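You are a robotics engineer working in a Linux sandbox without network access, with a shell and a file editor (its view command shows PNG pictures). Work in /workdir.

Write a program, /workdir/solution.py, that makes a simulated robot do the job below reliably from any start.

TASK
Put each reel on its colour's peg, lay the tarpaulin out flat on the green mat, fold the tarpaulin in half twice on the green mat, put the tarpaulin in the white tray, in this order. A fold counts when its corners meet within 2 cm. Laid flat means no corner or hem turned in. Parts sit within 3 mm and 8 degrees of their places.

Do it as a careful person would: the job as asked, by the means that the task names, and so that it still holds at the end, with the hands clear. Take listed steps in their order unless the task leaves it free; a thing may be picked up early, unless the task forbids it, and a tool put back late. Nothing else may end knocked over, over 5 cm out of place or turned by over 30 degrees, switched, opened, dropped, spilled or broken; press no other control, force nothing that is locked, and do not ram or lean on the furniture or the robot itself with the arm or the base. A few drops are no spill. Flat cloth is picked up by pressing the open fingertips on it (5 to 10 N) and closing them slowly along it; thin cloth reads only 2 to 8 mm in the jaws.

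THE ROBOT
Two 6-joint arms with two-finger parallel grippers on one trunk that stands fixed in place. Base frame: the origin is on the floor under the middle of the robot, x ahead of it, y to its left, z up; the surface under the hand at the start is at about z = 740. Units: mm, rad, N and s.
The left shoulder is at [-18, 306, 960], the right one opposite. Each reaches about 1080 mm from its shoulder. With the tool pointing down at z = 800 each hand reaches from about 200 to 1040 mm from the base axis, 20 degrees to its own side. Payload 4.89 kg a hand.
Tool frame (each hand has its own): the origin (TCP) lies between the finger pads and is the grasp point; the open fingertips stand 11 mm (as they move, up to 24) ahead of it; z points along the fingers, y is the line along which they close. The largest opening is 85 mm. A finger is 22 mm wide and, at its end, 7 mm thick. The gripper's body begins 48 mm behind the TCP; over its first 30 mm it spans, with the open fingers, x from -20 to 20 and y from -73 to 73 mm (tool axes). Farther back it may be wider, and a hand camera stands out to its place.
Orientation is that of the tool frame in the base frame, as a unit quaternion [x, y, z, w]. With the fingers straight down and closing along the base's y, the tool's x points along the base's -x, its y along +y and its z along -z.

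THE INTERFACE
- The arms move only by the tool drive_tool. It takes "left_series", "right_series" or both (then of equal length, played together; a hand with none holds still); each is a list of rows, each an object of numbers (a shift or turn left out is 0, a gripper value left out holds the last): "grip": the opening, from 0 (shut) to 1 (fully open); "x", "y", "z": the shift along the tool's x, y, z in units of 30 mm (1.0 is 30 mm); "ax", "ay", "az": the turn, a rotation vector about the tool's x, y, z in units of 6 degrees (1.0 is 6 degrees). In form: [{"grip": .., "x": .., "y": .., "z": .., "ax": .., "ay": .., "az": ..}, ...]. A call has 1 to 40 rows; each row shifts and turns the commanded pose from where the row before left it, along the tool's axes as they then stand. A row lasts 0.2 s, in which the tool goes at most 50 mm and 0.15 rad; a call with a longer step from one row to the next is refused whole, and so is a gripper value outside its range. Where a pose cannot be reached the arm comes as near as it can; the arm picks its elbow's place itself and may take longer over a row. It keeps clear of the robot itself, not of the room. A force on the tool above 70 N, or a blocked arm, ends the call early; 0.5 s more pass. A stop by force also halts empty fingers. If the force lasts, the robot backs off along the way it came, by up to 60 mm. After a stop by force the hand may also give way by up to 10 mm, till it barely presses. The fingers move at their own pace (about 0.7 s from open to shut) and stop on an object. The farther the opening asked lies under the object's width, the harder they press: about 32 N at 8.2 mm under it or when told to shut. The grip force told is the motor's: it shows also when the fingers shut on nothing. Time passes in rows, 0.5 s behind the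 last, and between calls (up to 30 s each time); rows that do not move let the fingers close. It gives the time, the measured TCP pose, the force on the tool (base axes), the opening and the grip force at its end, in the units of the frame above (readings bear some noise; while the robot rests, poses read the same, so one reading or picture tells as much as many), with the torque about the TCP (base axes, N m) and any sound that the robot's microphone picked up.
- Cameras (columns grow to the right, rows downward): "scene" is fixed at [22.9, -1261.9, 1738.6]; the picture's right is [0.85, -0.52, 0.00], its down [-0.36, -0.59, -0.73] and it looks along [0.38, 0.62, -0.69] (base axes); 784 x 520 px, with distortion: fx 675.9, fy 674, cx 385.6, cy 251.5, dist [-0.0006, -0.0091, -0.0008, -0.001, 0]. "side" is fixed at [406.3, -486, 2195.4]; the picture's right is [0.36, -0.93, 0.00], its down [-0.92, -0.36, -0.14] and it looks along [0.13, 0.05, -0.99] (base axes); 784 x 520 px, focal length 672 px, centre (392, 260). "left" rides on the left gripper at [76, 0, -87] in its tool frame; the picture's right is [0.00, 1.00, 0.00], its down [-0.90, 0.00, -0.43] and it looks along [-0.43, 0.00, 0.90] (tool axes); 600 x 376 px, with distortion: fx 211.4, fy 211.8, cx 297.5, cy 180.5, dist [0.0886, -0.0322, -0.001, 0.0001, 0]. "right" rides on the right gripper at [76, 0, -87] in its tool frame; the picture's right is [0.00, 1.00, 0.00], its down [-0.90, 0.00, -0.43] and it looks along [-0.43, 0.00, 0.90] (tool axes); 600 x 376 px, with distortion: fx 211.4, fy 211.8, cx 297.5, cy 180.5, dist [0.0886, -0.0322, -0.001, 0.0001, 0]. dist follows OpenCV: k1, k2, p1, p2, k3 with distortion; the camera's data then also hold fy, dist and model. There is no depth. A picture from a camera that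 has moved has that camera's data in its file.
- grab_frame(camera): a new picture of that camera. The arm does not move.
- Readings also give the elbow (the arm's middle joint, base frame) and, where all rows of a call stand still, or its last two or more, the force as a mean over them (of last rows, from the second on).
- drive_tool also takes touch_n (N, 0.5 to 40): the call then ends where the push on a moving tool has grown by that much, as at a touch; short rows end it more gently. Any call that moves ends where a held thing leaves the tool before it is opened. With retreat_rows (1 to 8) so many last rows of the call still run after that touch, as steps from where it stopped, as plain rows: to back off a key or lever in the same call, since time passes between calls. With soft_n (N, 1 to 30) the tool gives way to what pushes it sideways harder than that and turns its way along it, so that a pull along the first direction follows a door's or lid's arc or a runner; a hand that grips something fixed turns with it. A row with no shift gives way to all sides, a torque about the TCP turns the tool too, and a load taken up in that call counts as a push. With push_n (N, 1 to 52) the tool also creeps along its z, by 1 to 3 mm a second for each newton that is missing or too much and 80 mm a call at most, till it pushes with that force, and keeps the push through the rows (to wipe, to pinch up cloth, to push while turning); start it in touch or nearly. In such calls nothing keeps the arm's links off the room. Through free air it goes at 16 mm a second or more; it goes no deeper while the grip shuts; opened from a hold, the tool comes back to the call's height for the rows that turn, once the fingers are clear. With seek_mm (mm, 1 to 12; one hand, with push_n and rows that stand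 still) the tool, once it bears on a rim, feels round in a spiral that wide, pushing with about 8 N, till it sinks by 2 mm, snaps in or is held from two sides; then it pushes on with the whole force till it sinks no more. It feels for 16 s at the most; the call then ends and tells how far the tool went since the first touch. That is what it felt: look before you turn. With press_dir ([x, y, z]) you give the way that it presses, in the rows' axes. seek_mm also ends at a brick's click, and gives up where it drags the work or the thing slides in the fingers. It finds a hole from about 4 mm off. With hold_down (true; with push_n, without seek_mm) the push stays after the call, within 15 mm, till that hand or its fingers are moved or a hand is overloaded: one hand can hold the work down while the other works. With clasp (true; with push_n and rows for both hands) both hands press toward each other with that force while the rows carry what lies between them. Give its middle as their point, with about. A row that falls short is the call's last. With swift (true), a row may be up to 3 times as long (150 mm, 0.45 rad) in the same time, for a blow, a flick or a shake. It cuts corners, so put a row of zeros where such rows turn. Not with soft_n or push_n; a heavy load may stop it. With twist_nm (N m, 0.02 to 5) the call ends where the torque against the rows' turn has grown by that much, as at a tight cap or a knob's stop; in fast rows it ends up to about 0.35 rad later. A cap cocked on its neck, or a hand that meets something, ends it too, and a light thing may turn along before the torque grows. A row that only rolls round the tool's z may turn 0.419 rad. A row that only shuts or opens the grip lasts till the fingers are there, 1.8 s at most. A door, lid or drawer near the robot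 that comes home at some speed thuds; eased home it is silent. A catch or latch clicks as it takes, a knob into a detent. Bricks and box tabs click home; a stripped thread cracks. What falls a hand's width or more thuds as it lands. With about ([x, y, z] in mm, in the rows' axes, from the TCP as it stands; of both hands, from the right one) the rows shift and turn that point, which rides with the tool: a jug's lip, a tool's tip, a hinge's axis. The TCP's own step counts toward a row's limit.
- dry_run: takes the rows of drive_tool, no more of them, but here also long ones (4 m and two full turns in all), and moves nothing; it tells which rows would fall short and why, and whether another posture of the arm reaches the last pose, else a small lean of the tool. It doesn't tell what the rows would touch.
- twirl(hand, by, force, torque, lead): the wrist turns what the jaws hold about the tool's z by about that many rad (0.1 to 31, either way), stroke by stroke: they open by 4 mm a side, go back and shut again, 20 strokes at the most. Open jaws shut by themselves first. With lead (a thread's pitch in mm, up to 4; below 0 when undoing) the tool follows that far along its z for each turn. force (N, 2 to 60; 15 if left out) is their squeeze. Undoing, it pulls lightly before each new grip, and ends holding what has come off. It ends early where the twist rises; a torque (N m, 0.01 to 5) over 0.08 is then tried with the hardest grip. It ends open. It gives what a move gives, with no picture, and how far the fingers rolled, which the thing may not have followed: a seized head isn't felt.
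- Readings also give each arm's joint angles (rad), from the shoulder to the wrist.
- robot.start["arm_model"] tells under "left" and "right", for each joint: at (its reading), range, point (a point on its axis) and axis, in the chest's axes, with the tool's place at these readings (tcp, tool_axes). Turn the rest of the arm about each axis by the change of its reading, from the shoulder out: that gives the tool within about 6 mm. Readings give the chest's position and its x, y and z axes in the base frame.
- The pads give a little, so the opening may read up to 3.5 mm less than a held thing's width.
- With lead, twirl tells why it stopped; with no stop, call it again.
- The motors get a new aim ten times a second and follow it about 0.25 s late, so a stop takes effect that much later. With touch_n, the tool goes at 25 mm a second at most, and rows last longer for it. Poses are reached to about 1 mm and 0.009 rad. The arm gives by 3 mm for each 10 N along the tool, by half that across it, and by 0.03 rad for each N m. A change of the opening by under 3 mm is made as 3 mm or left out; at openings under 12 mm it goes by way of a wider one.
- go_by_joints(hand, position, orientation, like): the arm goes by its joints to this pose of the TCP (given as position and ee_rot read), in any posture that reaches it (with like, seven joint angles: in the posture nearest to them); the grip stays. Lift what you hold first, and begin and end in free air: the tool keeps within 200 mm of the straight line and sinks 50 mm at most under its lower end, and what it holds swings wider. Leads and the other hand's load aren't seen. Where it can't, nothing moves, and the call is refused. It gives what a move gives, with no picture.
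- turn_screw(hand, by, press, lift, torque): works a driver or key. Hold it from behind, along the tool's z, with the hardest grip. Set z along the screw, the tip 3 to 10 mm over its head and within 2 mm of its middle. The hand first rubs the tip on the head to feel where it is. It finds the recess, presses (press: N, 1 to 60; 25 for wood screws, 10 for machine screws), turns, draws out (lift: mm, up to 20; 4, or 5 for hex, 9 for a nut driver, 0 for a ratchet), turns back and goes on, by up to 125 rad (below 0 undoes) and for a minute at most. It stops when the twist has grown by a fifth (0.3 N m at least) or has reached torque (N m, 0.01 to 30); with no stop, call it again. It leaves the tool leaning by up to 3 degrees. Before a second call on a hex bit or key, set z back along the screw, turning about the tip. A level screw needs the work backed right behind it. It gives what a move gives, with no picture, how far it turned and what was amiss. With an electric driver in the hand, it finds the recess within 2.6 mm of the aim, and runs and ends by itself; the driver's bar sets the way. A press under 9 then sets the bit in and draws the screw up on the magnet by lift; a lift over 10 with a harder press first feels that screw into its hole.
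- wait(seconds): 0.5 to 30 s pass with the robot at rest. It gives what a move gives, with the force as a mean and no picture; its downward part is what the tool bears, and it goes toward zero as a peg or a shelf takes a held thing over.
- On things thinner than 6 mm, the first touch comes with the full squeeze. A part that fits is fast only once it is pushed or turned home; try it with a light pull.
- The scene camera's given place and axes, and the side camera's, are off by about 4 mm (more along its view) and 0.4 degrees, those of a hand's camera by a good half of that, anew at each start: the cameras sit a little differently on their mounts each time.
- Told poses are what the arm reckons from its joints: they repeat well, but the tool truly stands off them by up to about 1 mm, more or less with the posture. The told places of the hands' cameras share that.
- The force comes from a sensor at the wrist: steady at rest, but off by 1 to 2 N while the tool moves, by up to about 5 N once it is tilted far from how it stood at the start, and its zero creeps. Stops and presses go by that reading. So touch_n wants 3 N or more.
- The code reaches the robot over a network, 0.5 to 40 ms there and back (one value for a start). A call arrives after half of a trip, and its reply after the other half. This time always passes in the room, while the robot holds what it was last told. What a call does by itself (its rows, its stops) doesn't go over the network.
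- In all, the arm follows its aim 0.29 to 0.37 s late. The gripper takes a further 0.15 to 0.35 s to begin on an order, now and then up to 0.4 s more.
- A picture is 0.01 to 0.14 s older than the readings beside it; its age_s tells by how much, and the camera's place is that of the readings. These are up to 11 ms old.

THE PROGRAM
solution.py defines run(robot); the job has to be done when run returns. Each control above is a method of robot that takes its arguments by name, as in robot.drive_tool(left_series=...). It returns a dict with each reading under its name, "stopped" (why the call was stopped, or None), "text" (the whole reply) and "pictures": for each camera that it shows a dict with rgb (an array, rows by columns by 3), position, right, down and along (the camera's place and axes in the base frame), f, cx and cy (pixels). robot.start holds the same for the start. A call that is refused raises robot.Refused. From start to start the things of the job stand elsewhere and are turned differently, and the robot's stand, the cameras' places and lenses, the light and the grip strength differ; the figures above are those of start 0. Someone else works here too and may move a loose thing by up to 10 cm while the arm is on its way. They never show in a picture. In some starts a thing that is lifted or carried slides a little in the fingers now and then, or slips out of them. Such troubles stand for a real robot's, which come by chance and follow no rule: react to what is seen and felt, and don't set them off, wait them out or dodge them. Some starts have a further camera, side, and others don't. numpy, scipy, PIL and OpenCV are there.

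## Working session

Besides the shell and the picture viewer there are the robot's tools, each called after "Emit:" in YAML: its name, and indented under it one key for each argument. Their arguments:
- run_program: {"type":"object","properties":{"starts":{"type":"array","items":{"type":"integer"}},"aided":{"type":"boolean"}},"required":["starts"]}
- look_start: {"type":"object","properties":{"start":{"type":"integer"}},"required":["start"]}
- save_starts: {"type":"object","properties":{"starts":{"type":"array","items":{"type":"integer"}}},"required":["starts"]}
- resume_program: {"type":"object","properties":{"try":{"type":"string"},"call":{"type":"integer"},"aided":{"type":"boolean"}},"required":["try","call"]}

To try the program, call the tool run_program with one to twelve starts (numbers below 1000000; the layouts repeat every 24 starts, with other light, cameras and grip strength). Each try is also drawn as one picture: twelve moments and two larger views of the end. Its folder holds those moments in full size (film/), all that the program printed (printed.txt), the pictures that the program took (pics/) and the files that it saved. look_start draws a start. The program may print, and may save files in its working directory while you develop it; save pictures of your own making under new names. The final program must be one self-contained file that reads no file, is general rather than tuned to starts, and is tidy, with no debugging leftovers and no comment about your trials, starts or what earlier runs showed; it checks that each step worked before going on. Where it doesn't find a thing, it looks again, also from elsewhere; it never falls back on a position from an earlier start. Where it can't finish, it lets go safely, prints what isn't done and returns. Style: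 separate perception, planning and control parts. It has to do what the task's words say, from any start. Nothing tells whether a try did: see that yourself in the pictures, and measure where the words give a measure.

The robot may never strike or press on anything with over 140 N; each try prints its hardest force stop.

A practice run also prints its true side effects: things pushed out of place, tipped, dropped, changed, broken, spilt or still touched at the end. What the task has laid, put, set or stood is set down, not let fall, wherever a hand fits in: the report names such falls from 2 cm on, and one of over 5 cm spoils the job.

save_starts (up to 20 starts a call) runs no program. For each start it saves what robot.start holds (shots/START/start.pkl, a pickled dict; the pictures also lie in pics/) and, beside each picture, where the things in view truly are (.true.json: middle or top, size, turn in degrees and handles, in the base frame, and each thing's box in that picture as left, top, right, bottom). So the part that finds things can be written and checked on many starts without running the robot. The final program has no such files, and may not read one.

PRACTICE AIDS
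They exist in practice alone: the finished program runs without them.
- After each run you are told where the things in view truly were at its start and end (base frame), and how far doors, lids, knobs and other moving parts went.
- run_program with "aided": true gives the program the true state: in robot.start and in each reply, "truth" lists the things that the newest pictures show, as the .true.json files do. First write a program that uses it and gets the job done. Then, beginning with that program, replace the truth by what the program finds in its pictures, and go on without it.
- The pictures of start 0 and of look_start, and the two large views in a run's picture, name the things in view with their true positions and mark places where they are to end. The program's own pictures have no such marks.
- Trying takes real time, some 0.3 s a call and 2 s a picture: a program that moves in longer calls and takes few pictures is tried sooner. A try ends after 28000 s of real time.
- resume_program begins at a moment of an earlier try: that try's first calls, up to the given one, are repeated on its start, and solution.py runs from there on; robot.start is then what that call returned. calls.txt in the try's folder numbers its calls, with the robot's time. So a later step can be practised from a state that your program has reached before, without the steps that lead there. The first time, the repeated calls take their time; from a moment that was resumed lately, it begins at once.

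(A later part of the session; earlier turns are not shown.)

```bash
cd /workdir; cat dev/src/e_job.py
```

```text
# ======================================================================
# The job
# ======================================================================

FLAT = 10.0
EVEN = 18.0
MET = 4.5
SIZE_TOLERANCE = 25.0


class Job:
    """The steps of the job, each checked before the next begins."""

    def __init__(self, robot):
        self.rig = Rig(robot)
        self.space = self.hands = self.tray = self.pegs = self.tarp = self.sheet = self.edge = None
        self.open_side = self.lower_shift = None
        self.reels = {}
        self.vain_places = {colour: [] for colour in COLOURS}
        self.seated = set()
        self.tried, self.nudged = [], []
        self.folds_done = 0

    def steps(self):
        return ([('finding the mat, the tray and the reels', self.survey)]
                + [(f'the {colour} reel on its peg', lambda colour=colour: self.put_on_peg(colour))
                   for colour in COLOURS]
                + [('laying the tarpaulin out', self.lay_out), ('the first fold', self.fold),
                   ('the second fold', self.fold_again), ('the tarpaulin in the tray', self.stow)])

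    # ---- looking

    def search(self, find, point, height, what, yaw=None):
        """Look down at point, and then from places around it, till find(view) gives something."""
        mat = self.space.mat
        yaw = mat.angle if yaw is None else yaw
        for a, b, rise in ((0, 0, 1.0), (-60, 40, 1.15), (60, -60, 1.15), (0, -140, 1.3), (-120, 0, 1.3)):
            spot = at_height(point + a * mat.u + b * mat.v, MAT_Z)
            view = self.rig.look(self.hands, spot, rise * height, yaw, ahead=0.19 * height)
            found = None if view is None else find(view)
            if found is not None:
                return found
        raise Failed(f'{what} was not found')

    def survey(self):
        start = self.rig.robot.start
        views = [View(camera, picture) for camera, picture in start['pictures'].items()]
        found = find_mat(views) or find_mat(views + [self.rig.view(camera) for camera in start['pictures']])
        if not found:
            raise Failed('the mat was not found')
        self.space = self.rig.space = Workspace(start, *found)
        self.hands = self.space.hands_near(self.space.mat.centre)

        def overview(view):
            found = find_mat([view])
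            pegs = found and find_pegs(view, found[0].grown(330))
            tray = pegs and find_tray(view, pegs)
            return (view, found, pegs, tray) if tray else None

        self.rig.make_room({self.hands[0]: [self.rig.pose(self.hands[0])]}, 400)
        view, found, self.pegs, self.tray = self.search(overview, self.space.mat.centre, 470, 'the tray')
        self.space = self.rig.space = Workspace(start, *found)
        self.tarp = found[1]
        self.note_reels(view, self.space.mat.grown(120))
        for hand in self.hands[::-1]:
            if not self.calibrate(hand):
                self.locate_tray()
                self.calibrate(hand)

    def locate_tray(self):
        near = self.tray.outline.at(-70, 0)

        def tray_and_pegs(view):
            pegs = find_pegs(view, Rect(near, self.space.mat.angle, (600, 500)))
            tray = pegs and find_tray(view, pegs)
            return (tray, pegs) if tray else None

        self.tray, self.pegs = self.search(tray_and_pegs, near, 340, 'the tray')

    def note_reels(self, view, area):
        for colour in set(COLOURS) - self.seated:
            place = find_reel(view, area, colour, self.pegs, self.vain_places[colour])
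            if place is not None:
                self.reels[colour] = place

    def calibrate(self, hand):
        """Learn how the hand's camera sits on its mount, from the pegs' discs seen from four sides."""
        facing = bearing(self.tray.outline.centre - self.space.arms[hand].base)
        sightings = []
        for yaw in facing + np.radians([135, 45, -45, -135]):
            view = self.rig.look([hand], min(self.pegs.values(), key=heading(yaw).dot), 175, yaw)
            for colour in COLOURS if view else ():
                disc = find_round_top(view, at_height(self.pegs[colour], TRAY_FLOOR_Z), colour, DISC_RADIUS, 20)
                if disc:
                    sightings.append((view, colour, *disc))
        fit = fit_mount(sightings)
        if fit:
            self.rig.mounts[hand] = fit[0]
            self.note_pegs(fit[1])
        return bool(fit)

    def note_pegs(self, found):
        """Move the pegs to the places found, and the tray and the other pegs along with them."""
        if found:
            shift = np.mean([place - self.pegs[colour] for colour, place in found.items()], 0)
            self.pegs = {colour: found.get(colour, peg + shift) for colour, peg in self.pegs.items()}
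            self.tray = tray_beside(self.pegs, self.tray.outline.u)

    # ---- the reels

    def put_on_peg(self, colour):
        for _ in range(14):
            try:
                if colour not in self.reels and not self.look_for_reel(colour):
                    if self.sits_on_peg(colour):
                        break
                    self.reels[colour] = self.pegs[colour]
                square, upright = self.inspect_reel(colour)
                plan = upright and self.reel_plan(colour)
                if plan:
                    self.carry_reel(colour, plan)
                    break
                self.rescue(colour, square, upright)
            except Failed as failure:
                print(f'The {colour} reel: {failure}.')
                self.reels.pop(colour, None)
                for hand in filter(self.rig.holds_reel, HANDS):
                    self.rig.set_down(hand)
                self.rig.rise(HANDS)
        else:
            raise Failed(f'the {colour} reel could not be put on its peg')
        self.seated.add(colour)
        self.reels.pop(colour, None)

    def look_for_reel(self, colour):
        """Search the table from high up; returns whether the reel is seen, which it is not on or against its peg."""
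        mat = self.space.mat

        def reel_in(view):
            self.note_reels(view, Rect(mat.at(60, -90), mat.angle, (520, 900)))
            return self.reels.get(colour)

        try:
            self.search(reel_in, mat.at(0, -130), 470, 'it')
        except Failed:
            self.vain_places[colour].clear()
        return colour in self.reels

    def sits_on_peg(self, colour):
        """Whether the reel is seen on its peg from both ends of the row."""
        peg = at_height(self.pegs[colour], TRAY_FLOOR_Z)
        views = (self.rig.look(self.hands, peg, 175, self.tray.outline.angle + quarter, ahead=100)
                 for quarter in (-math.pi / 2, math.pi / 2))
        return all(view and reel_is_seated(view, peg, colour) for view in views)

    def reel_plan(self, colour):
        """The plan for taking the reel straight to its peg, or None."""
        if self.tray.outline.margin(self.reels[colour]) > 0:
            return None
        others = [place for name, place in self.reels.items() if name != colour]
        return plan_reel(self.space, self.hands, self.reels[colour], self.pegs[colour], others, self.tray)

    def inspect_reel(self, colour):
        """Look at the reel from close by; returns the square that it covers, and whether it stands upright."""
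        for _ in range(3):
            guess, plan = at_height(self.reels[colour], MAT_Z + REEL_HEIGHT), self.reel_plan(colour)
            hands = [plan.hand] if plan else self.space.hands_near(guess)
            yaw = plan.yaw if plan else bearing(guess - self.space.arms[hands[0]].base)
            view = self.rig.look(hands, guess, 145, yaw)
            if view is None:
                raise Failed('no hand gets near it')
            if self.tray.outline.margin(guess) > -40:
                others = {name: peg for name, peg in self.pegs.items() if name != colour}
                self.note_pegs(find_near_pegs(view, others, self.seated))
            del self.reels[colour]
            self.note_reels(view, Rect(guess, 0.0, (280, 280)))
            square, upright = find_near_reel(view, guess, colour, self.pegs, self.seated)
            if square:
                self.reels[colour] = at_height(square.centre, MAT_Z + REEL_HEIGHT / 2)
                if upright or apart(square.centre, guess) < 12:
                    return square, upright
            if colour not in self.reels:
                break
        self.vain_places[colour].append(guess)
        raise Failed('it is no longer where it was seen')

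    def rescue(self, colour, square, upright):
        """Bring a reel that is far off, in the tray or on its side to the middle of the mat, and stand it up."""
        rig = self.rig
        columns = [(peg, REEL_RADIUS if name in self.seated else PEG_RADIUS) for name, peg in self.pegs.items()]
        columns += [(place, REEL_RADIUS + 3) for name, place in self.reels.items() if name != colour]
        plan = plan_rescue(self.space, self.hands, square, upright, columns, self.tray, self.tried)
        if (plan is None or plan.room < 0) and self.nudge(colour, square, columns):
            return
        if plan is None:
            # In a corner of the tray, only a slantwise grip is left; it takes the reel out as it is.
            upright, plan = True, plan_rescue(self.space, self.hands, square, True, columns, self.tray, self.tried)
        if plan is None:
            raise Failed('the fingers cannot get round it')
        hand, pose = plan.hand, rescue_pose(plan.place, plan.yaw, plan.lean)
        self.tried.append(plan.pick)
        rig.take_reel(hand, plan.pick, plan.opening, SHALLOW_GRIP)
        self.tried, self.nudged = [], []
        if not upright and not plan.lean:
            if rig.holds_reel_by_its_ends(hand):
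                quarter = math.copysign(math.pi / 2, wrap(self.space.arms[hand].facing(pose) - plan.yaw))
                rig.set_down(hand, rescue_pose(plan.place, plan.yaw + quarter))
                rig.take_reel(hand, pose)
            rig.travel({hand: Pose(at_height(pose.p, rig.pose(hand).p[2]), pose.R)})
            pose = rescue_pose(plan.place, plan.yaw, TIPPING_LEAN)
        rig.set_down(hand, pose)
        self.reels[colour] = plan.place

    def nudge(self, colour, square, columns):
        """Draw a hemmed-in reel to where there is more room, unless that was tried from here; returns whether."""
        plan = plan_nudge(self.space, self.hands, square, columns, self.tray)
        if plan is None or any(apart(place, square.centre) < 4 for place in self.nudged):
            return False
        self.nudged.append(square.centre)
        self.rig.slide(plan, opening=0.0)
        self.reels[colour] = plan.result.centre
        return True

    def carry_reel(self, colour, plan):
        rig = self.rig
        pick = reel_pose(self.reels[colour], plan.pick_axes)
        rig.take_reel(plan.hand, pick)
        try:
            self.seat(colour, plan)
        except Failed:
            if rig.holds_reel(plan.hand):
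                rig.rise([plan.hand])
                rig.set_down(plan.hand, pick)
                self.locate_tray()
            raise

    def seat(self, colour, plan):
        rig, peg = self.rig, at_height(self.pegs[colour], TRAY_FLOOR_Z)
        rig.travel({plan.hand: camera_over(peg, reel_pose(at_height(peg, REEL_CARRY_Z), plan.place_axes))})
        disc = find_round_top(rig.view(plan.hand), peg, colour, DISC_RADIUS, 20)
        if not disc:
            raise Failed('its peg is not where it was seen')
        peg = disc[0]
        self.note_pegs({colour: peg})
        if not rig.seat_reel(plan.hand, reel_pose(peg + REEL_HEIGHT / 2 * UP, plan.place_axes)):
            raise Failed('it did not go down over the peg')
        rig.grip([plan.hand], REEL_RELEASE)
        rig.rise([plan.hand])
        if not reel_is_seated(rig.view(plan.hand), peg, colour):
            raise Failed('it is not seen on its peg')

    # ---- the tarpaulin

    def measure(self, expected):
        """Look at the tarpaulin as a whole."""
        def whole_sheet(view):
            sheet = find_sheet(view, expected, MAT_Z + 1.5 * 2 ** self.folds_done)
            return sheet if sheet and view.project(sheet.rect.grown(8).corners() + MAT_Z * UP)[1].all() else None

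        depth = np.ptp(self.space.mat.local(expected.corners())[:, 0])
        self.sheet = self.search(whole_sheet, expected.centre, 1.15 * depth + 85, 'the tarpaulin')

    def slide(self, plan):
        if not plan:
            raise Failed('the hands cannot reach the tarpaulin where they would have to')
        self.rig.slide(plan)
        self.measure(plan.result)

    def arrange(self):
        """Smooth and move the sheet till it lies flat on the mat where both hands can fold it; returns that plan."""
        mat = self.space.mat
        for _ in range(12):
            short = slack(self.sheet.corners, TARP_SIZE).max(1)
            on_mat = mat.margin(self.sheet.corners) > 2
            stretch = short.max() > FLAT and plan_stretch(self.space, self.sheet, TARP_SIZE, short.argmax())
            for fold in fold_plans(self.space, self.sheet) if on_mat and short.max() <= FLAT else ():
                if self.rig.reaches(fold.paths):
                    return fold
            place = not stretch and place_for_fold(self.space, self.sheet.rect)
            self.slide(stretch or place and plan_pull(self.space, self.sheet.rect, place))
        raise Failed('it does not lie flat on the mat')

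    def lay_out(self):
        mat = self.space.mat
        expected = Rect(self.tarp, mat.angle + math.pi / 2, TARP_SIZE)
        sheet = self.search(lambda view: find_sheet(view, expected, MAT_Z), mat.at(0, MAT_SIZE[1] / 2 - 40), 480,
                            'the tarpaulin')
        edge = sheet.corners[0] - sheet.corners[3]
        inward = left_of(unit(edge))
        rect = Rect((sheet.corners[0] + sheet.corners[3] + inward * TARP_SIZE[0]) / 2, bearing(inward), TARP_SIZE)
        place = place_for_fold(self.space, rect)
        self.slide(place and plan_pull(self.space, rect, place))
        self.arrange()

    def corner_gaps(self, plan):
        """How far apart the corners would come to lie, judged from the lifted fold; None if they are not seen."""
        rig = self.rig
        tips = {hand: at_height(rig.tips(hand), MAT_Z + 1) for hand in HANDS}
        along = unit(tips['left'] - tips['right'])
        spread = self.sheet.rect.size[1] / 2 - FOLD_OPENING / 2 - 0.8 * plan.track[0][1]
        gaps = []
        for hand, outward in zip(HANDS, (along, -along)):
            view = rig.view(hand)
            corners = [find_corner(view, tips[hand] + 18 * outward + spread * side, unit(outward + side))
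                       for side in (plan.direction, -plan.direction)]
            if any(corner is None for corner in corners):
                return None
            gaps.append([(corners[1] - corners[0]) @ along,
                         np.diff([abs((corner - tips[hand]) @ left_of(along)) for corner in corners])[0]])
        return np.array(gaps)

    def fold(self):
        rig = self.rig
        for _ in range(6):
            plan = self.arrange()
            if rig.pinch(plan):
                paths = rig.tent(plan)
                gaps = self.corner_gaps(plan) if paths else None
                if gaps is not None and np.linalg.norm(gaps, axis=1).max() < EVEN and rig.carry(paths):
                    rig.let_slip(HANDS, RELEASE_OPENING)
                    self.open_side, self.lower_shift = -plan.direction, lower_layer_shift(self.sheet, plan.direction)
                    return self.check_fold(plan.result)
                rig.put_back(plan)
            else:
                rig.unpinch(plan)
            self.measure(self.sheet.rect)
        raise Failed('the hands got no even hold of the tarpaulin')

    def check_fold(self, expected):
        self.folds_done += 1
        self.measure(expected)
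        self.check_shape(self.space.mat, 'on the mat')

    def check_shape(self, place, where):
        """The tarpaulin has to have the size that its folds give it, and to lie within place."""
        size = np.divide(TARP_SIZE, (self.folds_done, 2))
        if np.abs(np.sort(self.sheet.rect.size) - np.sort(size)).max() > SIZE_TOLERANCE:
            raise Failed(f'it does not lie neatly folded {where}')
        if place.margin(self.sheet.corners) < -15:
            raise Failed(f'it does not lie wholly {where}')

    def half_turn(self):
        self.slide(plan_half_turn(self.space, self.sheet.rect))
        self.open_side = -self.open_side

    def loose_side(self):
        """1 if the loose corners lie on the left, seen from the table's edge, and -1 if on the right."""
        return 1 if self.open_side @ self.space.mat.v > 0 else -1

    def jut_out(self, flat, overhangs):
        """Slide the folded sheet, whose shape is that of flat, till its near hem juts out over the table's edge.

        A humped sheet looks shorter than it is, and one that juts out too far slides off the table.
        """
        mat = self.space.mat
        lengths = np.linalg.norm(flat.corners[[0, 3]] - flat.corners[[1, 2]], axis=1)
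        lengths = lengths.clip(TARP_SIZE[0] / self.folds_done - 4)
        room = (mat.size[1] - flat.rect.size[1]) / 2 - 18
        side = np.clip((40 - mat.at(-mat.size[0] / 2, 0)[1]) / mat.v[1], -room, room)
        if self.edge is None:
            self.edge = self.search(lambda view: find_table_edge(view, mat, side), mat.at(-mat.size[0] / 2, side), 300,
                                    "the table's edge")
        for _ in range(5):
            self.sheet = straightened(self.sheet, lengths)
            depths, along = self.edge.local(self.sheet.corners[[0, 3]]).T
            if np.all(abs(depths + overhangs) < 4.5) and abs(along.mean() - side) < 15:
                return Station(self.edge.at(-SCOOP_GAP, along.mean(), TABLE_Z + 5), self.edge.angle, SCOOP_LEAN)
            now = self.sheet.rect
            self.slide(plan_shift(self.space, [now, over_the_edge(self.sheet, self.edge, side, overhangs)],
                                  min(0.0, 70 - now.size[0] / 2)))
        raise Failed("its hem does not come to lie along the table's edge")

    def carry_by_hem(self, overhangs, plans):
        """Take all layers of the near hem at the table's edge, and carry it by the first usable of plans(grasp)."""
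        def usable(plan):
            paths = hem_paths(plan.grips, scoop(plan.grasp) + plan.stations)
            rig.make_room(paths)
            return rig.reaches(paths)

        rig = self.rig
        flat = self.sheet = sheet_facing(self.sheet, self.space.mat.u)
        for more in (0, 2.5, 5):
            grasp = self.jut_out(flat, overhangs + more)
            plan = next(filter(usable, plans(grasp)), None)
            if plan is None:
                raise Failed("the hands cannot reach the hem at the table's edge")
            if rig.take_hem(plan, 2 ** self.folds_done) and rig.carry(hem_paths(plan.grips, plan.stations)):
                return plan
            print('The fingers did not hold the whole hem.')
            rig.leave_hem(plan)
            self.measure(self.sheet.rect)
        raise Failed('the fingers got no hold of its hem')

    def fold_again(self):
        if self.lower_shift @ self.space.mat.u > 2:
            self.half_turn()
        side = self.loose_side()
        plan = self.carry_by_hem(np.full(2, OVERHANG),
                                 lambda grasp: second_fold_plans(self.space, self.sheet, grasp, side))
        for _ in range(3):
            offset = self.corner_offset(plan, side)
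            if offset is None or length(offset) < MET:
                break
            plan = corrected(plan, *(0.6 * offset))
            if not self.rig.carry(hem_paths(plan.grips, plan.stations[-2:3:-1] + plan.stations[3:])):
                break
        self.rig.let_slip(plan.grips, HEM_RELEASE)
        end, size = plan.stations[-1], self.sheet.rect.size / (2, 1)
        middle = end.point + (flap(self.sheet, plan.grasp) - size[0] / 2) * heading(end.angle)
        self.check_fold(Rect(middle, end.angle, size))

    def corner_offset(self, plan, side):
        """How far the held corner at side has to move ahead and to the left, to fall on the one beneath it.

        None where the camera of the hand that holds that corner has no steep view of it.
        """
        hand = 'left' if side > 0 else 'right'
        if plan.grips[hand].slant > 0.46:
            return None
        held = Rect(self.rig.tips(hand), plan.stations[-1].angle, (0, 0))
        landing = held.at(flap(self.sheet, plan.grasp) + FALL_SHORT[0], side * (HEM_INSET + FALL_SHORT[1]), MAT_Z + 2)
        corner = find_corner(self.rig.view(hand), landing, unit(held.u + side * held.v))
        return None if corner is None else held.local(corner) - held.local(landing)

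    def stow(self):
        self.locate_tray()
        bay, overhangs = self.tray.bay.facing(self.space.mat.u), np.full(2, OVERHANG)
        if both_reach(self.space, bay):
            self.half_turn()
            overhangs += np.array([7, 0])[::self.loose_side()]
        plan = self.carry_by_hem(overhangs, lambda grasp: stow_plans(self.space, self.sheet, grasp, bay))
        if len(plan.grips) == 2:
            self.rig.lay_hem(plan)
        else:
            self.rig.let_slip(plan.grips, HEM_RELEASE)
        self.measure(bay.grown(-10))
        self.check_shape(bay, 'in the tray')

    def let_go(self):
        """Set down whatever is held, and take both hands away."""
        if self.space is None:
            return
        for hand in HANDS:
            if 1.2 < self.rig.opening(hand) < REEL_RELEASE - 4:
                self.rig.set_down(hand)
        for hand in HANDS:
            self.rig.park(hand, [self.rig.pose(other_hand(hand))])


def run(robot):
    job = Job(robot)
    steps = job.steps()
    for number, (_, step) in enumerate(steps):
        try:
            step()
        except (Failed, robot.Refused) as failure:
            print(f'Stopped: {failure}.')
            print('Not done: ' + '; '.join(name for name, _ in steps[number:]) + '.')
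            break
    else:
        print('Done.')
    job.let_go()
```

```bash
cd /workdir; dev/build.sh final; cmp solution.py dev/final_059.py && echo same; cat dev/src/c_planning.py | sed -n 230,614p
```

```text
1940 solution.py
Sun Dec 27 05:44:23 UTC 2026
same
    for lean, (_, centre, yaw, opening, room), hand in itertools.product((0, 0.3, -0.3, 0.6, 0.9), picks, hands):
        pick = rescue_pose(centre, yaw, lean)
        if space.fits(hand, [pick, raised(pick, 60)], reserve=5):
            leans = [lean] if upright or lean else [0, TIPPING_LEAN]
            place = _free_place(space, hand, leans, [place for place, _ in columns])
            if place:
                return RescuePlan(hand, pick, lean, opening, room, *place)
    return None


def plan_nudge(space, hands, reel, columns, tray):
    """Shut fingertips press on a hemmed-in reel and draw it along the tray's walls, the way that is most open."""
    def openness(angle):
        points = [reel.centre + way * heading(angle) for way in (8, 16, 24, 32)]
        return sum(min(REEL_RADIUS, *(abs(past_walls(tray, reel, point)) - WALL / 2),
                       *(apart(point, place) - radius for place, radius in columns)) for point in points)

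    angle = max(tray.outline.angle + np.arange(4) * math.pi / 2, key=openness)
    points = [at_height(reel.centre + way * heading(angle), TRAY_RIM_Z) for way in (2, 21)]
    for lean, hand, yaw in itertools.product((0, 0.25, 0.5), hands, (angle, angle + math.pi)):
        axes = pointing(yaw, lean * heading(bearing(reel.centre - space.arms[hand].base)))
        poses = [tips_at(point - 14 * axes[:, 2], axes) for point in points]
        if space.fits(hand, poses + [raised(poses[0], 62)], reserve=5):
            return SlidePlan({hand: poses}, Rect(np.mean(points, 0), reel.angle, reel.size))
    return None


def _free_place(space, hand, leans, others):
    """The place on the mat and the yaw that give the leaning hand most room."""
    options = []
    for a, b, yaw in itertools.product(range(-120, 41, 40), range(-120, 81, 40), np.radians(range(0, 360, 45))):
        place = space.mat.at(a, b, MAT_Z + REEL_RADIUS)
        body = [place + distance * heading(yaw) for distance in (0, 50, 100)]
        room = min(apart(point, other) for point in body for other in others)
        options.append((min(room, 110, 2 * space.mat.grown(30).margin(body[-1])) - 0.05 * math.hypot(a, b), place, yaw))
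    for _, place, yaw in sorted(options, key=lambda option: -option[0]):
        poses = [raised(rescue_pose(place, yaw, lean), height) for height in (60, 0) for lean in leans]
        if space.fits(hand, poses, reserve=15):
            if np.min((space.arms[hand].links(poses[-1])[:, 2] - Arm.RADII)[:-4]) > PEG_TOP_Z + 10:
                return place, yaw
    return None


def trailing(now, spot, legs):
    """The rectangles that a sheet passes as it trails behind the drawn spot.

    Each leg is (slant, distance): the spot moves at that slant to the line from the sheet's middle.
    """
    hitch = length(spot) + (0.27 * length(now.size)) ** 2 / length(spot)
    slants, steps = np.repeat(np.reshape(legs, (-1, 2)) * [1, 1 / 3], 3, axis=0).T
    swings = steps * np.sin(slants) / hitch
    angles = now.angle + np.cumsum(swings)
    moves = steps * np.exp(1j * (angles - swings / 2 + bearing(spot) + slants))
    centres = complex(*now.at(*spot)[:2]) + np.cumsum(moves) - complex(*spot) * np.exp(1j * angles)
    return [Rect((centre.real, centre.imag), angle, now.size) for centre, angle in zip(centres, angles)]


def _press_paths(space, hand, points, angles):
    """The ways (cost, poses) in which a hand can press on the cloth all along these points."""
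    paths = []
    for lean, quarter in itertools.product((0, 0.2, -0.2, 0.4, -0.4), range(4)):
        yaws = np.array(angles) + quarter * math.pi / 2
        poses = [raised(tips_at(at_height(point, MAT_Z + 2), pointing(yaw, lean * heading(yaw)), SLIDE_OPENING),
                        11 * abs(lean)) for point, yaw in zip(points, yaws)]
        if space.fits(hand, poses + [raised(poses[0], 62)], reserve=5):
            paths.append((abs(lean) + 0.01 * abs(wrap(yaws[0] - space.arms[hand].facing(poses[0]))), poses))
    return sorted(paths, key=lambda path: path[0])


def plan_pull(space, now, goal):
    """One hand presses near the sheet's rim and draws it toward goal; cloth that is pushed or twisted rucks up."""
    start = space.mat.local(now.corners())
    low = np.minimum(start.min(0), -space.mat.size / 2 - (45, 15))
    high = np.maximum(start.max(0), space.mat.size / 2 + (150, 60))

    def misfit(legs, spot, goal):
        corners = np.array([stage.corners() for stage in trailing(now, spot, legs)[2::3]])
        local = space.mat.local(corners)
        beyond = np.maximum(local - high, low - local).clip(0)
        strain = np.sqrt(legs[1::2] + 1) * (0.1 + 0.25 * legs[::2] ** 2)
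        return np.concatenate([(corners[-1] - goal.corners()).ravel() / 2, beyond.ravel(), strain])

    options = []
    for shares, flip in itertools.product(itertools.product((-1, 0, 1), repeat=2), (-math.pi, 0, math.pi)):
        turned = Rect(goal.centre, goal.angle + flip, now.size)
        if any(shares) and abs(turned.angle - now.angle) < 2.2:
            spot = (now.size / 2 - SLIDE_INSET) * shares
            fit = least_squares(misfit, [0, 5] * 3, bounds=([-1.35, 0] * 3, [1.35, 400] * 3), x_scale=[1, 200] * 3,
                                args=(spot, turned), max_nfev=20)
            options.append((fit.cost, spot, [now] + trailing(now, spot, fit.x)))
    plans = []
    for cost, spot, stages in sorted(options, key=lambda option: option[0])[:8]:
        for hand in HANDS:
            paths = _press_paths(space, hand, [stage.at(*spot) for stage in stages], [stage.angle for stage in stages])
            plans += [(cost + 100 * lean, SlidePlan({hand: poses}, stages[-1])) for lean, poses in paths[:1]]
    return cheapest(plans)


def slack(corners, size):
    """How much each side falls short of its length, as [axis][side]."""
    return np.array([[size[0] - apart(corners[0], corners[1]), size[0] - apart(corners[3], corners[2])],
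                     [size[1] - apart(corners[0], corners[3]), size[1] - apart(corners[1], corners[2])]])


def plan_stretch(space, sheet, size, axis):
    """Two hands press near opposite hems and draw the slack out of the sheet, along the side that has most."""
    first, second = slack(sheet.corners, size)[axis].clip(0.1)
    ends = sheet.corners[[[0, 3], [1, 2]] if axis == 0 else [[0, 1], [3, 2]]]
    for share in np.clip(1.5 * (second - first) / (second + first), -1, 1) * np.array([1, 0.6, 0.3, 0]):
        weight = 0.5 + share * (0.5 - SLIDE_INSET / size[1 - axis])
        hems = [at_height((1 - weight) * one + weight * other, 0) for one, other in ends]
        outward = unit(hems[1] - hems[0])
        travel = max(0.0, size[axis] - apart(*hems)) / 2 + 3
        lines = [[hem + side * outward * distance for distance in (-SLIDE_INSET + 6, -SLIDE_INSET + 6 + travel)]
                 for hem, side in zip(hems, (-1, 1))]
        pairs = [(left[0] + right[0], left[1], right[1]) for order in (lines, lines[::-1])
                 for left, right in itertools.product(*(_press_paths(space, hand, line, [sheet.rect.angle] * 2)
                                                        for hand, line in zip(HANDS, order)))]
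        for _, *paths in sorted(pairs, key=lambda pair: pair[0]):
            if all(space.gap(dict(zip(HANDS, poses))) > 15 for poses in zip(*paths)):
                return SlidePlan(dict(zip(HANDS, paths)), Rect(sheet.rect.centre, sheet.rect.angle, size))
    return None


def track_poses(spot, axes, direction, track):
    """Poses of shut fingers along a track of (advance, height, lean), the fingertips trailing."""
    return [tips_at(spot + advance * direction + height * UP, tilt(-lean * direction) @ axes)
            for advance, height, lean in track]


def fold_line(sheet):
    """The two places to pinch, so that the corners meet when the sheet hangs from them, and half its length."""
    corners = sheet.corners
    first, second = (corners[0] + corners[3]) / 2, (corners[1] + corners[2]) / 2
    middle, across = (first + second) / 2, (corners[3] - corners[0] + corners[2] - corners[1]) / 2
    along = -left_of(unit(across))
    along = unit(along + FOLD_SKEW * (unit(second - first) - along))
    reach, aside = Rect(middle, bearing(along), (0, 0)).local(sheet.outline).T
    spots = []
    for end, inward in ((first, 1), (second, -1)):
        hem = reach[(abs(aside) < 25) & (abs(reach - (end - middle) @ along) < 30)]
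        edge = np.median(hem) if len(hem) else (end - middle) @ along
        spots.append(at_height(middle + along * (edge + inward * FOLD_INSET), MAT_Z + 1))
    return spots, length(across) / 2


def lower_layer_shift(sheet, direction):
    """Which way the lower half of a skewed sheet will stick out, once it is folded and laid down along direction."""
    corners = sheet.corners
    across = corners[3] - corners[0] + corners[2] - corners[1]
    crease = unit(corners[1] - corners[0] + corners[2] - corners[3])
    return crease * (across @ crease) * math.copysign(0.5, across @ direction)


def hang_and_lay(hang, end):
    """The track that lifts a sheet till it hangs, and draws it flat with a shallow touchdown."""
    landing = [(0, hang + 16, 0), (18, hang + 2, 0), (62, hang - 16, 0), (98, hang - 40, 0),
               (58 + hang, LAY_HEIGHT, LAY_LEAN)]
    start = end - landing[-1][0]
    return [(0, TENT_HEIGHT, 0), (0, hang + 20, 0)] + [(start + way, height, lean) for way, height, lean in landing]


def fold_plans(space, sheet, reserve=0.0):
    """The ways, best first, in which two hands pinch the fold's ends, lift the sheet and lay its halves down."""
    spots, half = fold_line(sheet)
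    along = unit(spots[1] - spots[0])
    middle = (spots[0] + spots[1]) / 2
    weak = space.arms[space.hands_near(middle)[1]]
    directions = sorted((left_of(along), -left_of(along)), key=lambda way: way @ (middle - weak.base))
    left_first = apart(spots[0], weak.base) < apart(spots[1], weak.base)
    spots = dict(zip(HANDS, spots if left_first == (weak.side > 0) else spots[::-1]))
    plans = []
    for direction, share in itertools.product(directions, (0.65, 0.8, 0.9, 1.0, 1.1)):
        track = hang_and_lay(half - FOLD_OPENING / 2, share * half - FOLD_OPENING / 2)
        result = Rect(middle + (share - 0.5) * half * direction, bearing(direction),
                      (half, apart(*spots.values()) + 2 * FOLD_INSET))
        if space.mat.margin(result.corners()) < reserve / 2:
            continue
        options = {hand: _fold_holds(space, hand, spot, unit(middle - spot), direction, track, reserve)
                   for hand, spot in spots.items()}
        for left, right in sorted(itertools.product(*options.values()), key=lambda pair: pair[0][0] + pair[1][0]):
            costs, axes, paths = (dict(zip(HANDS, pair)) for pair in zip(left, right))
            if all(space.gap(dict(zip(HANDS, poses))) > 12 + reserve / 2 for poses in zip(*paths.values())):
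                plan = PinchPlan(spots, axes, direction, track, paths, result)
                plans.append((sum(costs.values()) + 0.01 * share, plan))
                break
    return [plan for _, plan in sorted(plans, key=lambda option: option[0])]


def _fold_holds(space, hand, spot, inward, direction, track, reserve):
    """The ways (cost, axes, poses) in which one hand can follow the track, leaning along the fold."""
    holds = []
    for flip, lean in itertools.product((0, 1), np.arange(-0.3, 0.51, 0.05)):
        axes = pointing(bearing(inward) + flip * math.pi, lean * inward)
        poses = track_poses(spot, axes, direction, [(0, 0, 0), track[1], track[2], track[-1]])
        if space.fits(hand, poses, reserve):
            holds.append((lean ** 2 + 0.01 * flip, axes, poses))
    return holds


def place_for_fold(space, now):
    """The place, well inside the mat and toward the farther arm, at which both hands can fold the sheet."""
    weak = space.arms[space.hands_near(space.mat.centre)[1]].base
    places = []
    for quarter, a, b in itertools.product(range(-2, 2), range(-60, 61, 6), range(-96, 97, 12)):
        rotation = wrap(space.mat.angle + quarter * math.pi / 2 - now.angle)
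        place = Rect(space.mat.at(a, b), now.angle + rotation, now.size)
        margin = space.mat.margin(place.corners())
        if margin > 9 and abs(rotation) < 2.2:
            places.append((0.5 * max(apart(place.centre, weak), 850) + 0.2 * apart(place.centre, now.centre)
                           - min(margin, 18) + 60 * abs(rotation) + 5 * rotation, place))
    places = [place for _, place in sorted(places, key=lambda option: option[0])]
    return next((place for reserve in (12, 4) for place in places[:6] + places[6::7]
                 if fold_plans(space, Sheet(place, place.corners(), place.corners()), reserve)), None)


def plan_shift(space, stages, lead):
    """One hand presses on a folded sheet, lead mm from its middle along u, and moves it through the rectangles."""
    steps = stages[:1]
    for now, goal in zip(stages, stages[1:]):
        count = math.ceil(max(abs(goal.angle - now.angle) / 0.3, apart(now.centre, goal.centre) / 60, 1))
        steps += [Rect(now.centre + share * (goal.centre - now.centre), now.angle + share * (goal.angle - now.angle),
                       now.size) for share in np.linspace(0, 1, count + 1)[1:]]
    points, angles = [step.at(lead, 0) for step in steps], [step.angle for step in steps]
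    return cheapest([(cost + 0.001 * apart(points[0], space.arms[hand].base), SlidePlan({hand: poses}, steps[-1]))
                     for hand in HANDS for cost, poses in _press_paths(space, hand, points, angles)[:1]])


def near_hem(sheet):
    """The frame that has its origin in the middle of the sheet's first hem, with u pointing into the sheet."""
    right, left = sheet.corners[[0, 3]]
    return Rect((right + left) / 2, bearing(-left_of(left - right)), (0, apart(right, left)))


def over_the_edge(sheet, edge, side, overhangs):
    """Where the sheet lies when its near corners, right and left, jut out so far over the table's edge at side."""
    hem = near_hem(sheet)
    angle = edge.angle + (overhangs[1] - overhangs[0]) / hem.size[1]
    placed = Rect(edge.at(-np.mean(overhangs), side), angle, hem.size)
    return Rect(placed.at(*hem.local(sheet.rect.centre)), sheet.rect.angle + wrap(angle - hem.angle), sheet.rect.size)


def hem_pose(grip, station):
    """A hand's pose at a station, whose point lies on the line through the lower fingertips, at the hem's middle."""
    way = heading(station.angle)
    inward = -grip.camera_side * left_of(way)
    axes = tilt(station.lean * way) @ pointing(bearing(inward), grip.slant * inward)
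    jaws = math.cos(station.lean) * way + math.sin(station.lean) * UP
    return tips_at(station.point + grip.aside * left_of(way) + station.opening / 2 * jaws, axes, station.opening)


def hem_paths(grips, stations):
    return {hand: [hem_pose(grip, station) for station in stations] for hand, grip in grips.items()}


def scoop(grasp):
    """Stations that bring the open lower fingers under the jutting hem and lift it, up to the station grasp."""
    return [Station(grasp.point + way * heading(grasp.angle) + height * UP, grasp.angle, grasp.lean, FULL_OPENING)
            for way, height in ((-45, 60), (-42, -SCOOP_DEPTH), (-2, -SCOOP_DEPTH), (-1, -14), (0, -4))]


def closing(grasp):
    """Stations that shut the jaws after the scoop, while the lower fingertips keep nearly still."""
    return [Station(grasp.point - 4 * share * UP, grasp.angle, grasp.lean, share * FULL_OPENING)
            for share in np.linspace(1, 0, 11)]


def hem_plans(space, asides, grasp, stations):
    """The ways in which the hands, {hand: place along the hem}, can scoop it up and carry it; upright ones first."""
    stations_all = scoop(grasp) + stations
    usable = []
    for hand, aside in asides.items():
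        camera_sides = (np.sign(aside),) if len(asides) == 2 else (1, -1)
        grips = (Grip(aside, *way) for way in itertools.product(np.arange(-0.5, 0.66, 0.05), camera_sides))
        usable.append([grip for grip in grips if space.fits(hand, (hem_pose(grip, at) for at in stations_all))])
    for choice in sorted(itertools.product(*usable), key=lambda choice: sum(grip.slant ** 2 for grip in choice)):
        grips = dict(zip(asides, choice))
        if len(grips) == 1 or all(space.gap(dict(zip(grips, poses))) > 12
                                  for poses in zip(*hem_paths(grips, stations_all).values())):
            yield HemPlan(grips, grasp, stations)


def both_corners(sheet):
    aside = near_hem(sheet).size[1] / 2 - HEM_INSET
    return {'left': aside, 'right': -aside}


def flap(sheet, grasp):
    """How far the hem will stand out beyond the fingertips, once it is folded over."""
    return (grasp.point - near_hem(sheet).centre) @ heading(grasp.angle) + SCOOP_GAP


def plan_landing(sheet, side):
    """Where the near hem is to fall in the second fold.

    A skewed sheet cannot meet exactly at both sides, so it is made to meet at side, where the loose corners are.
    """
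    hem, near, far = near_hem(sheet), sheet.corners[[0, 3]], sheet.corners[[1, 2]]
    axis = bearing((far - near).sum(0))
    skew = wrap(axis - bearing(-left_of(near[1] - near[0] + far[1] - far[0])))
    corner = Rect(far[(side + 1) // 2], 2 * (axis - FOLD_SKEW * skew) - hem.angle, hem.size)
    return Rect(corner.at(-FALL_SHORT[0], -side * (hem.size[1] / 2 + FALL_SHORT[1])), corner.angle, hem.size)


def fold_over(start, end, peak):
    """Stations that take a hem from start up to the height peak, which sets the crease, and down to end."""
    shape = [(0.04, 25, start.lean), (0.21, peak - 20, start.lean / 3), (0.29, peak, 0),
             (0.45, peak - 8, end.lean / 3), (0.69, peak - 40, end.lean / 1.5)]
    return [start] + [Station(at_height(start.point + share * (end.point - start.point), MAT_Z + height),
                              start.angle + share * wrap(end.angle - start.angle), lean)
                      for share, height, lean in shape] + [end]


def second_fold_plans(space, sheet, grasp, side):
    """The ways to fold the near hem onto the far one.

    Where an arm is too short for that, the sheet is first drawn to the mat's near edge and the hands lean forward.
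    """
    landing = plan_landing(sheet, side)
    half = apart(landing.centre, near_hem(sheet).centre) / 2
    room = space.mat.local(landing.centre)[0] - half + space.mat.size[0] / 2
    for back, lean in [(0, -HEM_LEAN)] + [(room, lean) for lean in np.arange(-HEM_LEAN, 0.5, 0.1)]:
        shift = -back * heading(grasp.angle)
        start = grasp._replace(point=grasp.point + shift + 0.1 * back * UP)
        end = Station(landing.at(-flap(sheet, grasp), 0, MAT_Z + HEM_HEIGHT) + shift, landing.angle, lean)
        yield from hem_plans(space, both_corners(sheet), grasp, fold_over(start, end, half - flap(sheet, grasp) + PEAK))


def corrected(plan, ahead, aside):
    """The plan of a fold whose hem is to fall so much farther ahead and to the left."""
    end, peak = plan.stations[-1], max(station.point[2] for station in plan.stations) - MAT_Z
    end = end._replace(point=Rect(end.point, end.angle, (0, 0)).at(ahead, aside, end.point[2]))
    return plan._replace(stations=fold_over(plan.stations[0], end, peak + 0.6 * ahead))


def laid_in_the_bay(start, sheet, bay):
    """Stations that lift a sheet by its hem, carry it over the bay and draw it flat on the bay's floor."""
    askew = wrap(bearing(sheet.rect.centre - near_hem(sheet).centre) - start.angle)
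    depths, sides = Rect(start.point, start.angle + askew, (0, 0)).local(sheet.corners).T
    hang = depths.max()
    clear = TRAY_RIM_Z + hang + 25
    lift = [Station(at_height(start.point + ahead * heading(start.angle), z), start.angle, start.lean)
            for ahead, z in ((5, TABLE_Z + 30), (60, TABLE_Z + hang), (90, clear))]
    landing = ((65, clear - TRAY_FLOOR_Z), (65, hang + 5), (37, hang - 12), (-5, hang - 50), (-35, 10))
    return lift + [Station(bay.at(ahead, -(sides.min() + sides.max()) / 2, TRAY_FLOOR_Z + height), bay.angle - askew,
                           start.lean) for ahead, height in landing]


def drawn_into_the_bay(start, aside, sheet, bay):
    """Stations that draw a sheet by one corner over the mat and the tray's rim, so that it trails and stays flat."""
    angle, corner = start.angle, start.point + aside * left_of(heading(start.angle))
    diagonal = bearing(sheet.rect.centre - corner) - angle
    marks = [corner + 40 * (UP / 2 - left_of(heading(angle)))] + [bay.at(a, b, TABLE_Z + z) for a, b, z in DRAG_MARKS]
    stations = []
    for mark in marks:
        for place in np.linspace(corner, mark, 5)[1:]:
            angle -= (place - corner) @ left_of(heading(angle + diagonal)) / HITCH
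            corner = place
            stations.append(Station(corner - aside * left_of(heading(angle)), angle, DRAG_LEAN))
    return stations


def both_reach(space, bay):
    """Whether both hands can hold a hem over the far end of the bay."""
    station = Station(bay.at(65, 0, TRAY_RIM_Z + 100), bay.angle, SCOOP_LEAN)
    return any(hem_plans(space, {'left': 70.0, 'right': -70.0}, station, []))


def stow_plans(space, sheet, grasp, bay):
    """The ways to get the folded sheet into the bay; hanging from one hand, it would curl up."""
    asides = both_corners(sheet)
    yield from hem_plans(space, asides, grasp, laid_in_the_bay(grasp, sheet, bay))
    for hand in space.hands_near(bay.centre):
        yield from hem_plans(space, {hand: asides['right']}, grasp,
                             drawn_into_the_bay(grasp, asides['right'], sheet, bay))


def plan_half_turn(space, now):
    """One hand turns the folded sheet end for end, at the nearest place where it stays on the mat."""
    room = np.maximum(space.mat.size - length(now.size), 0) / 2
    centre = space.mat.at(*np.clip(space.mat.local(now.centre), -room, room))
    plans = (plan_shift(space, [now, Rect(centre, now.angle, now.size), Rect(centre, now.angle + half, now.size)], 0.0)
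             for half in (math.pi, -math.pi))
    return next(filter(None, plans), None)
```

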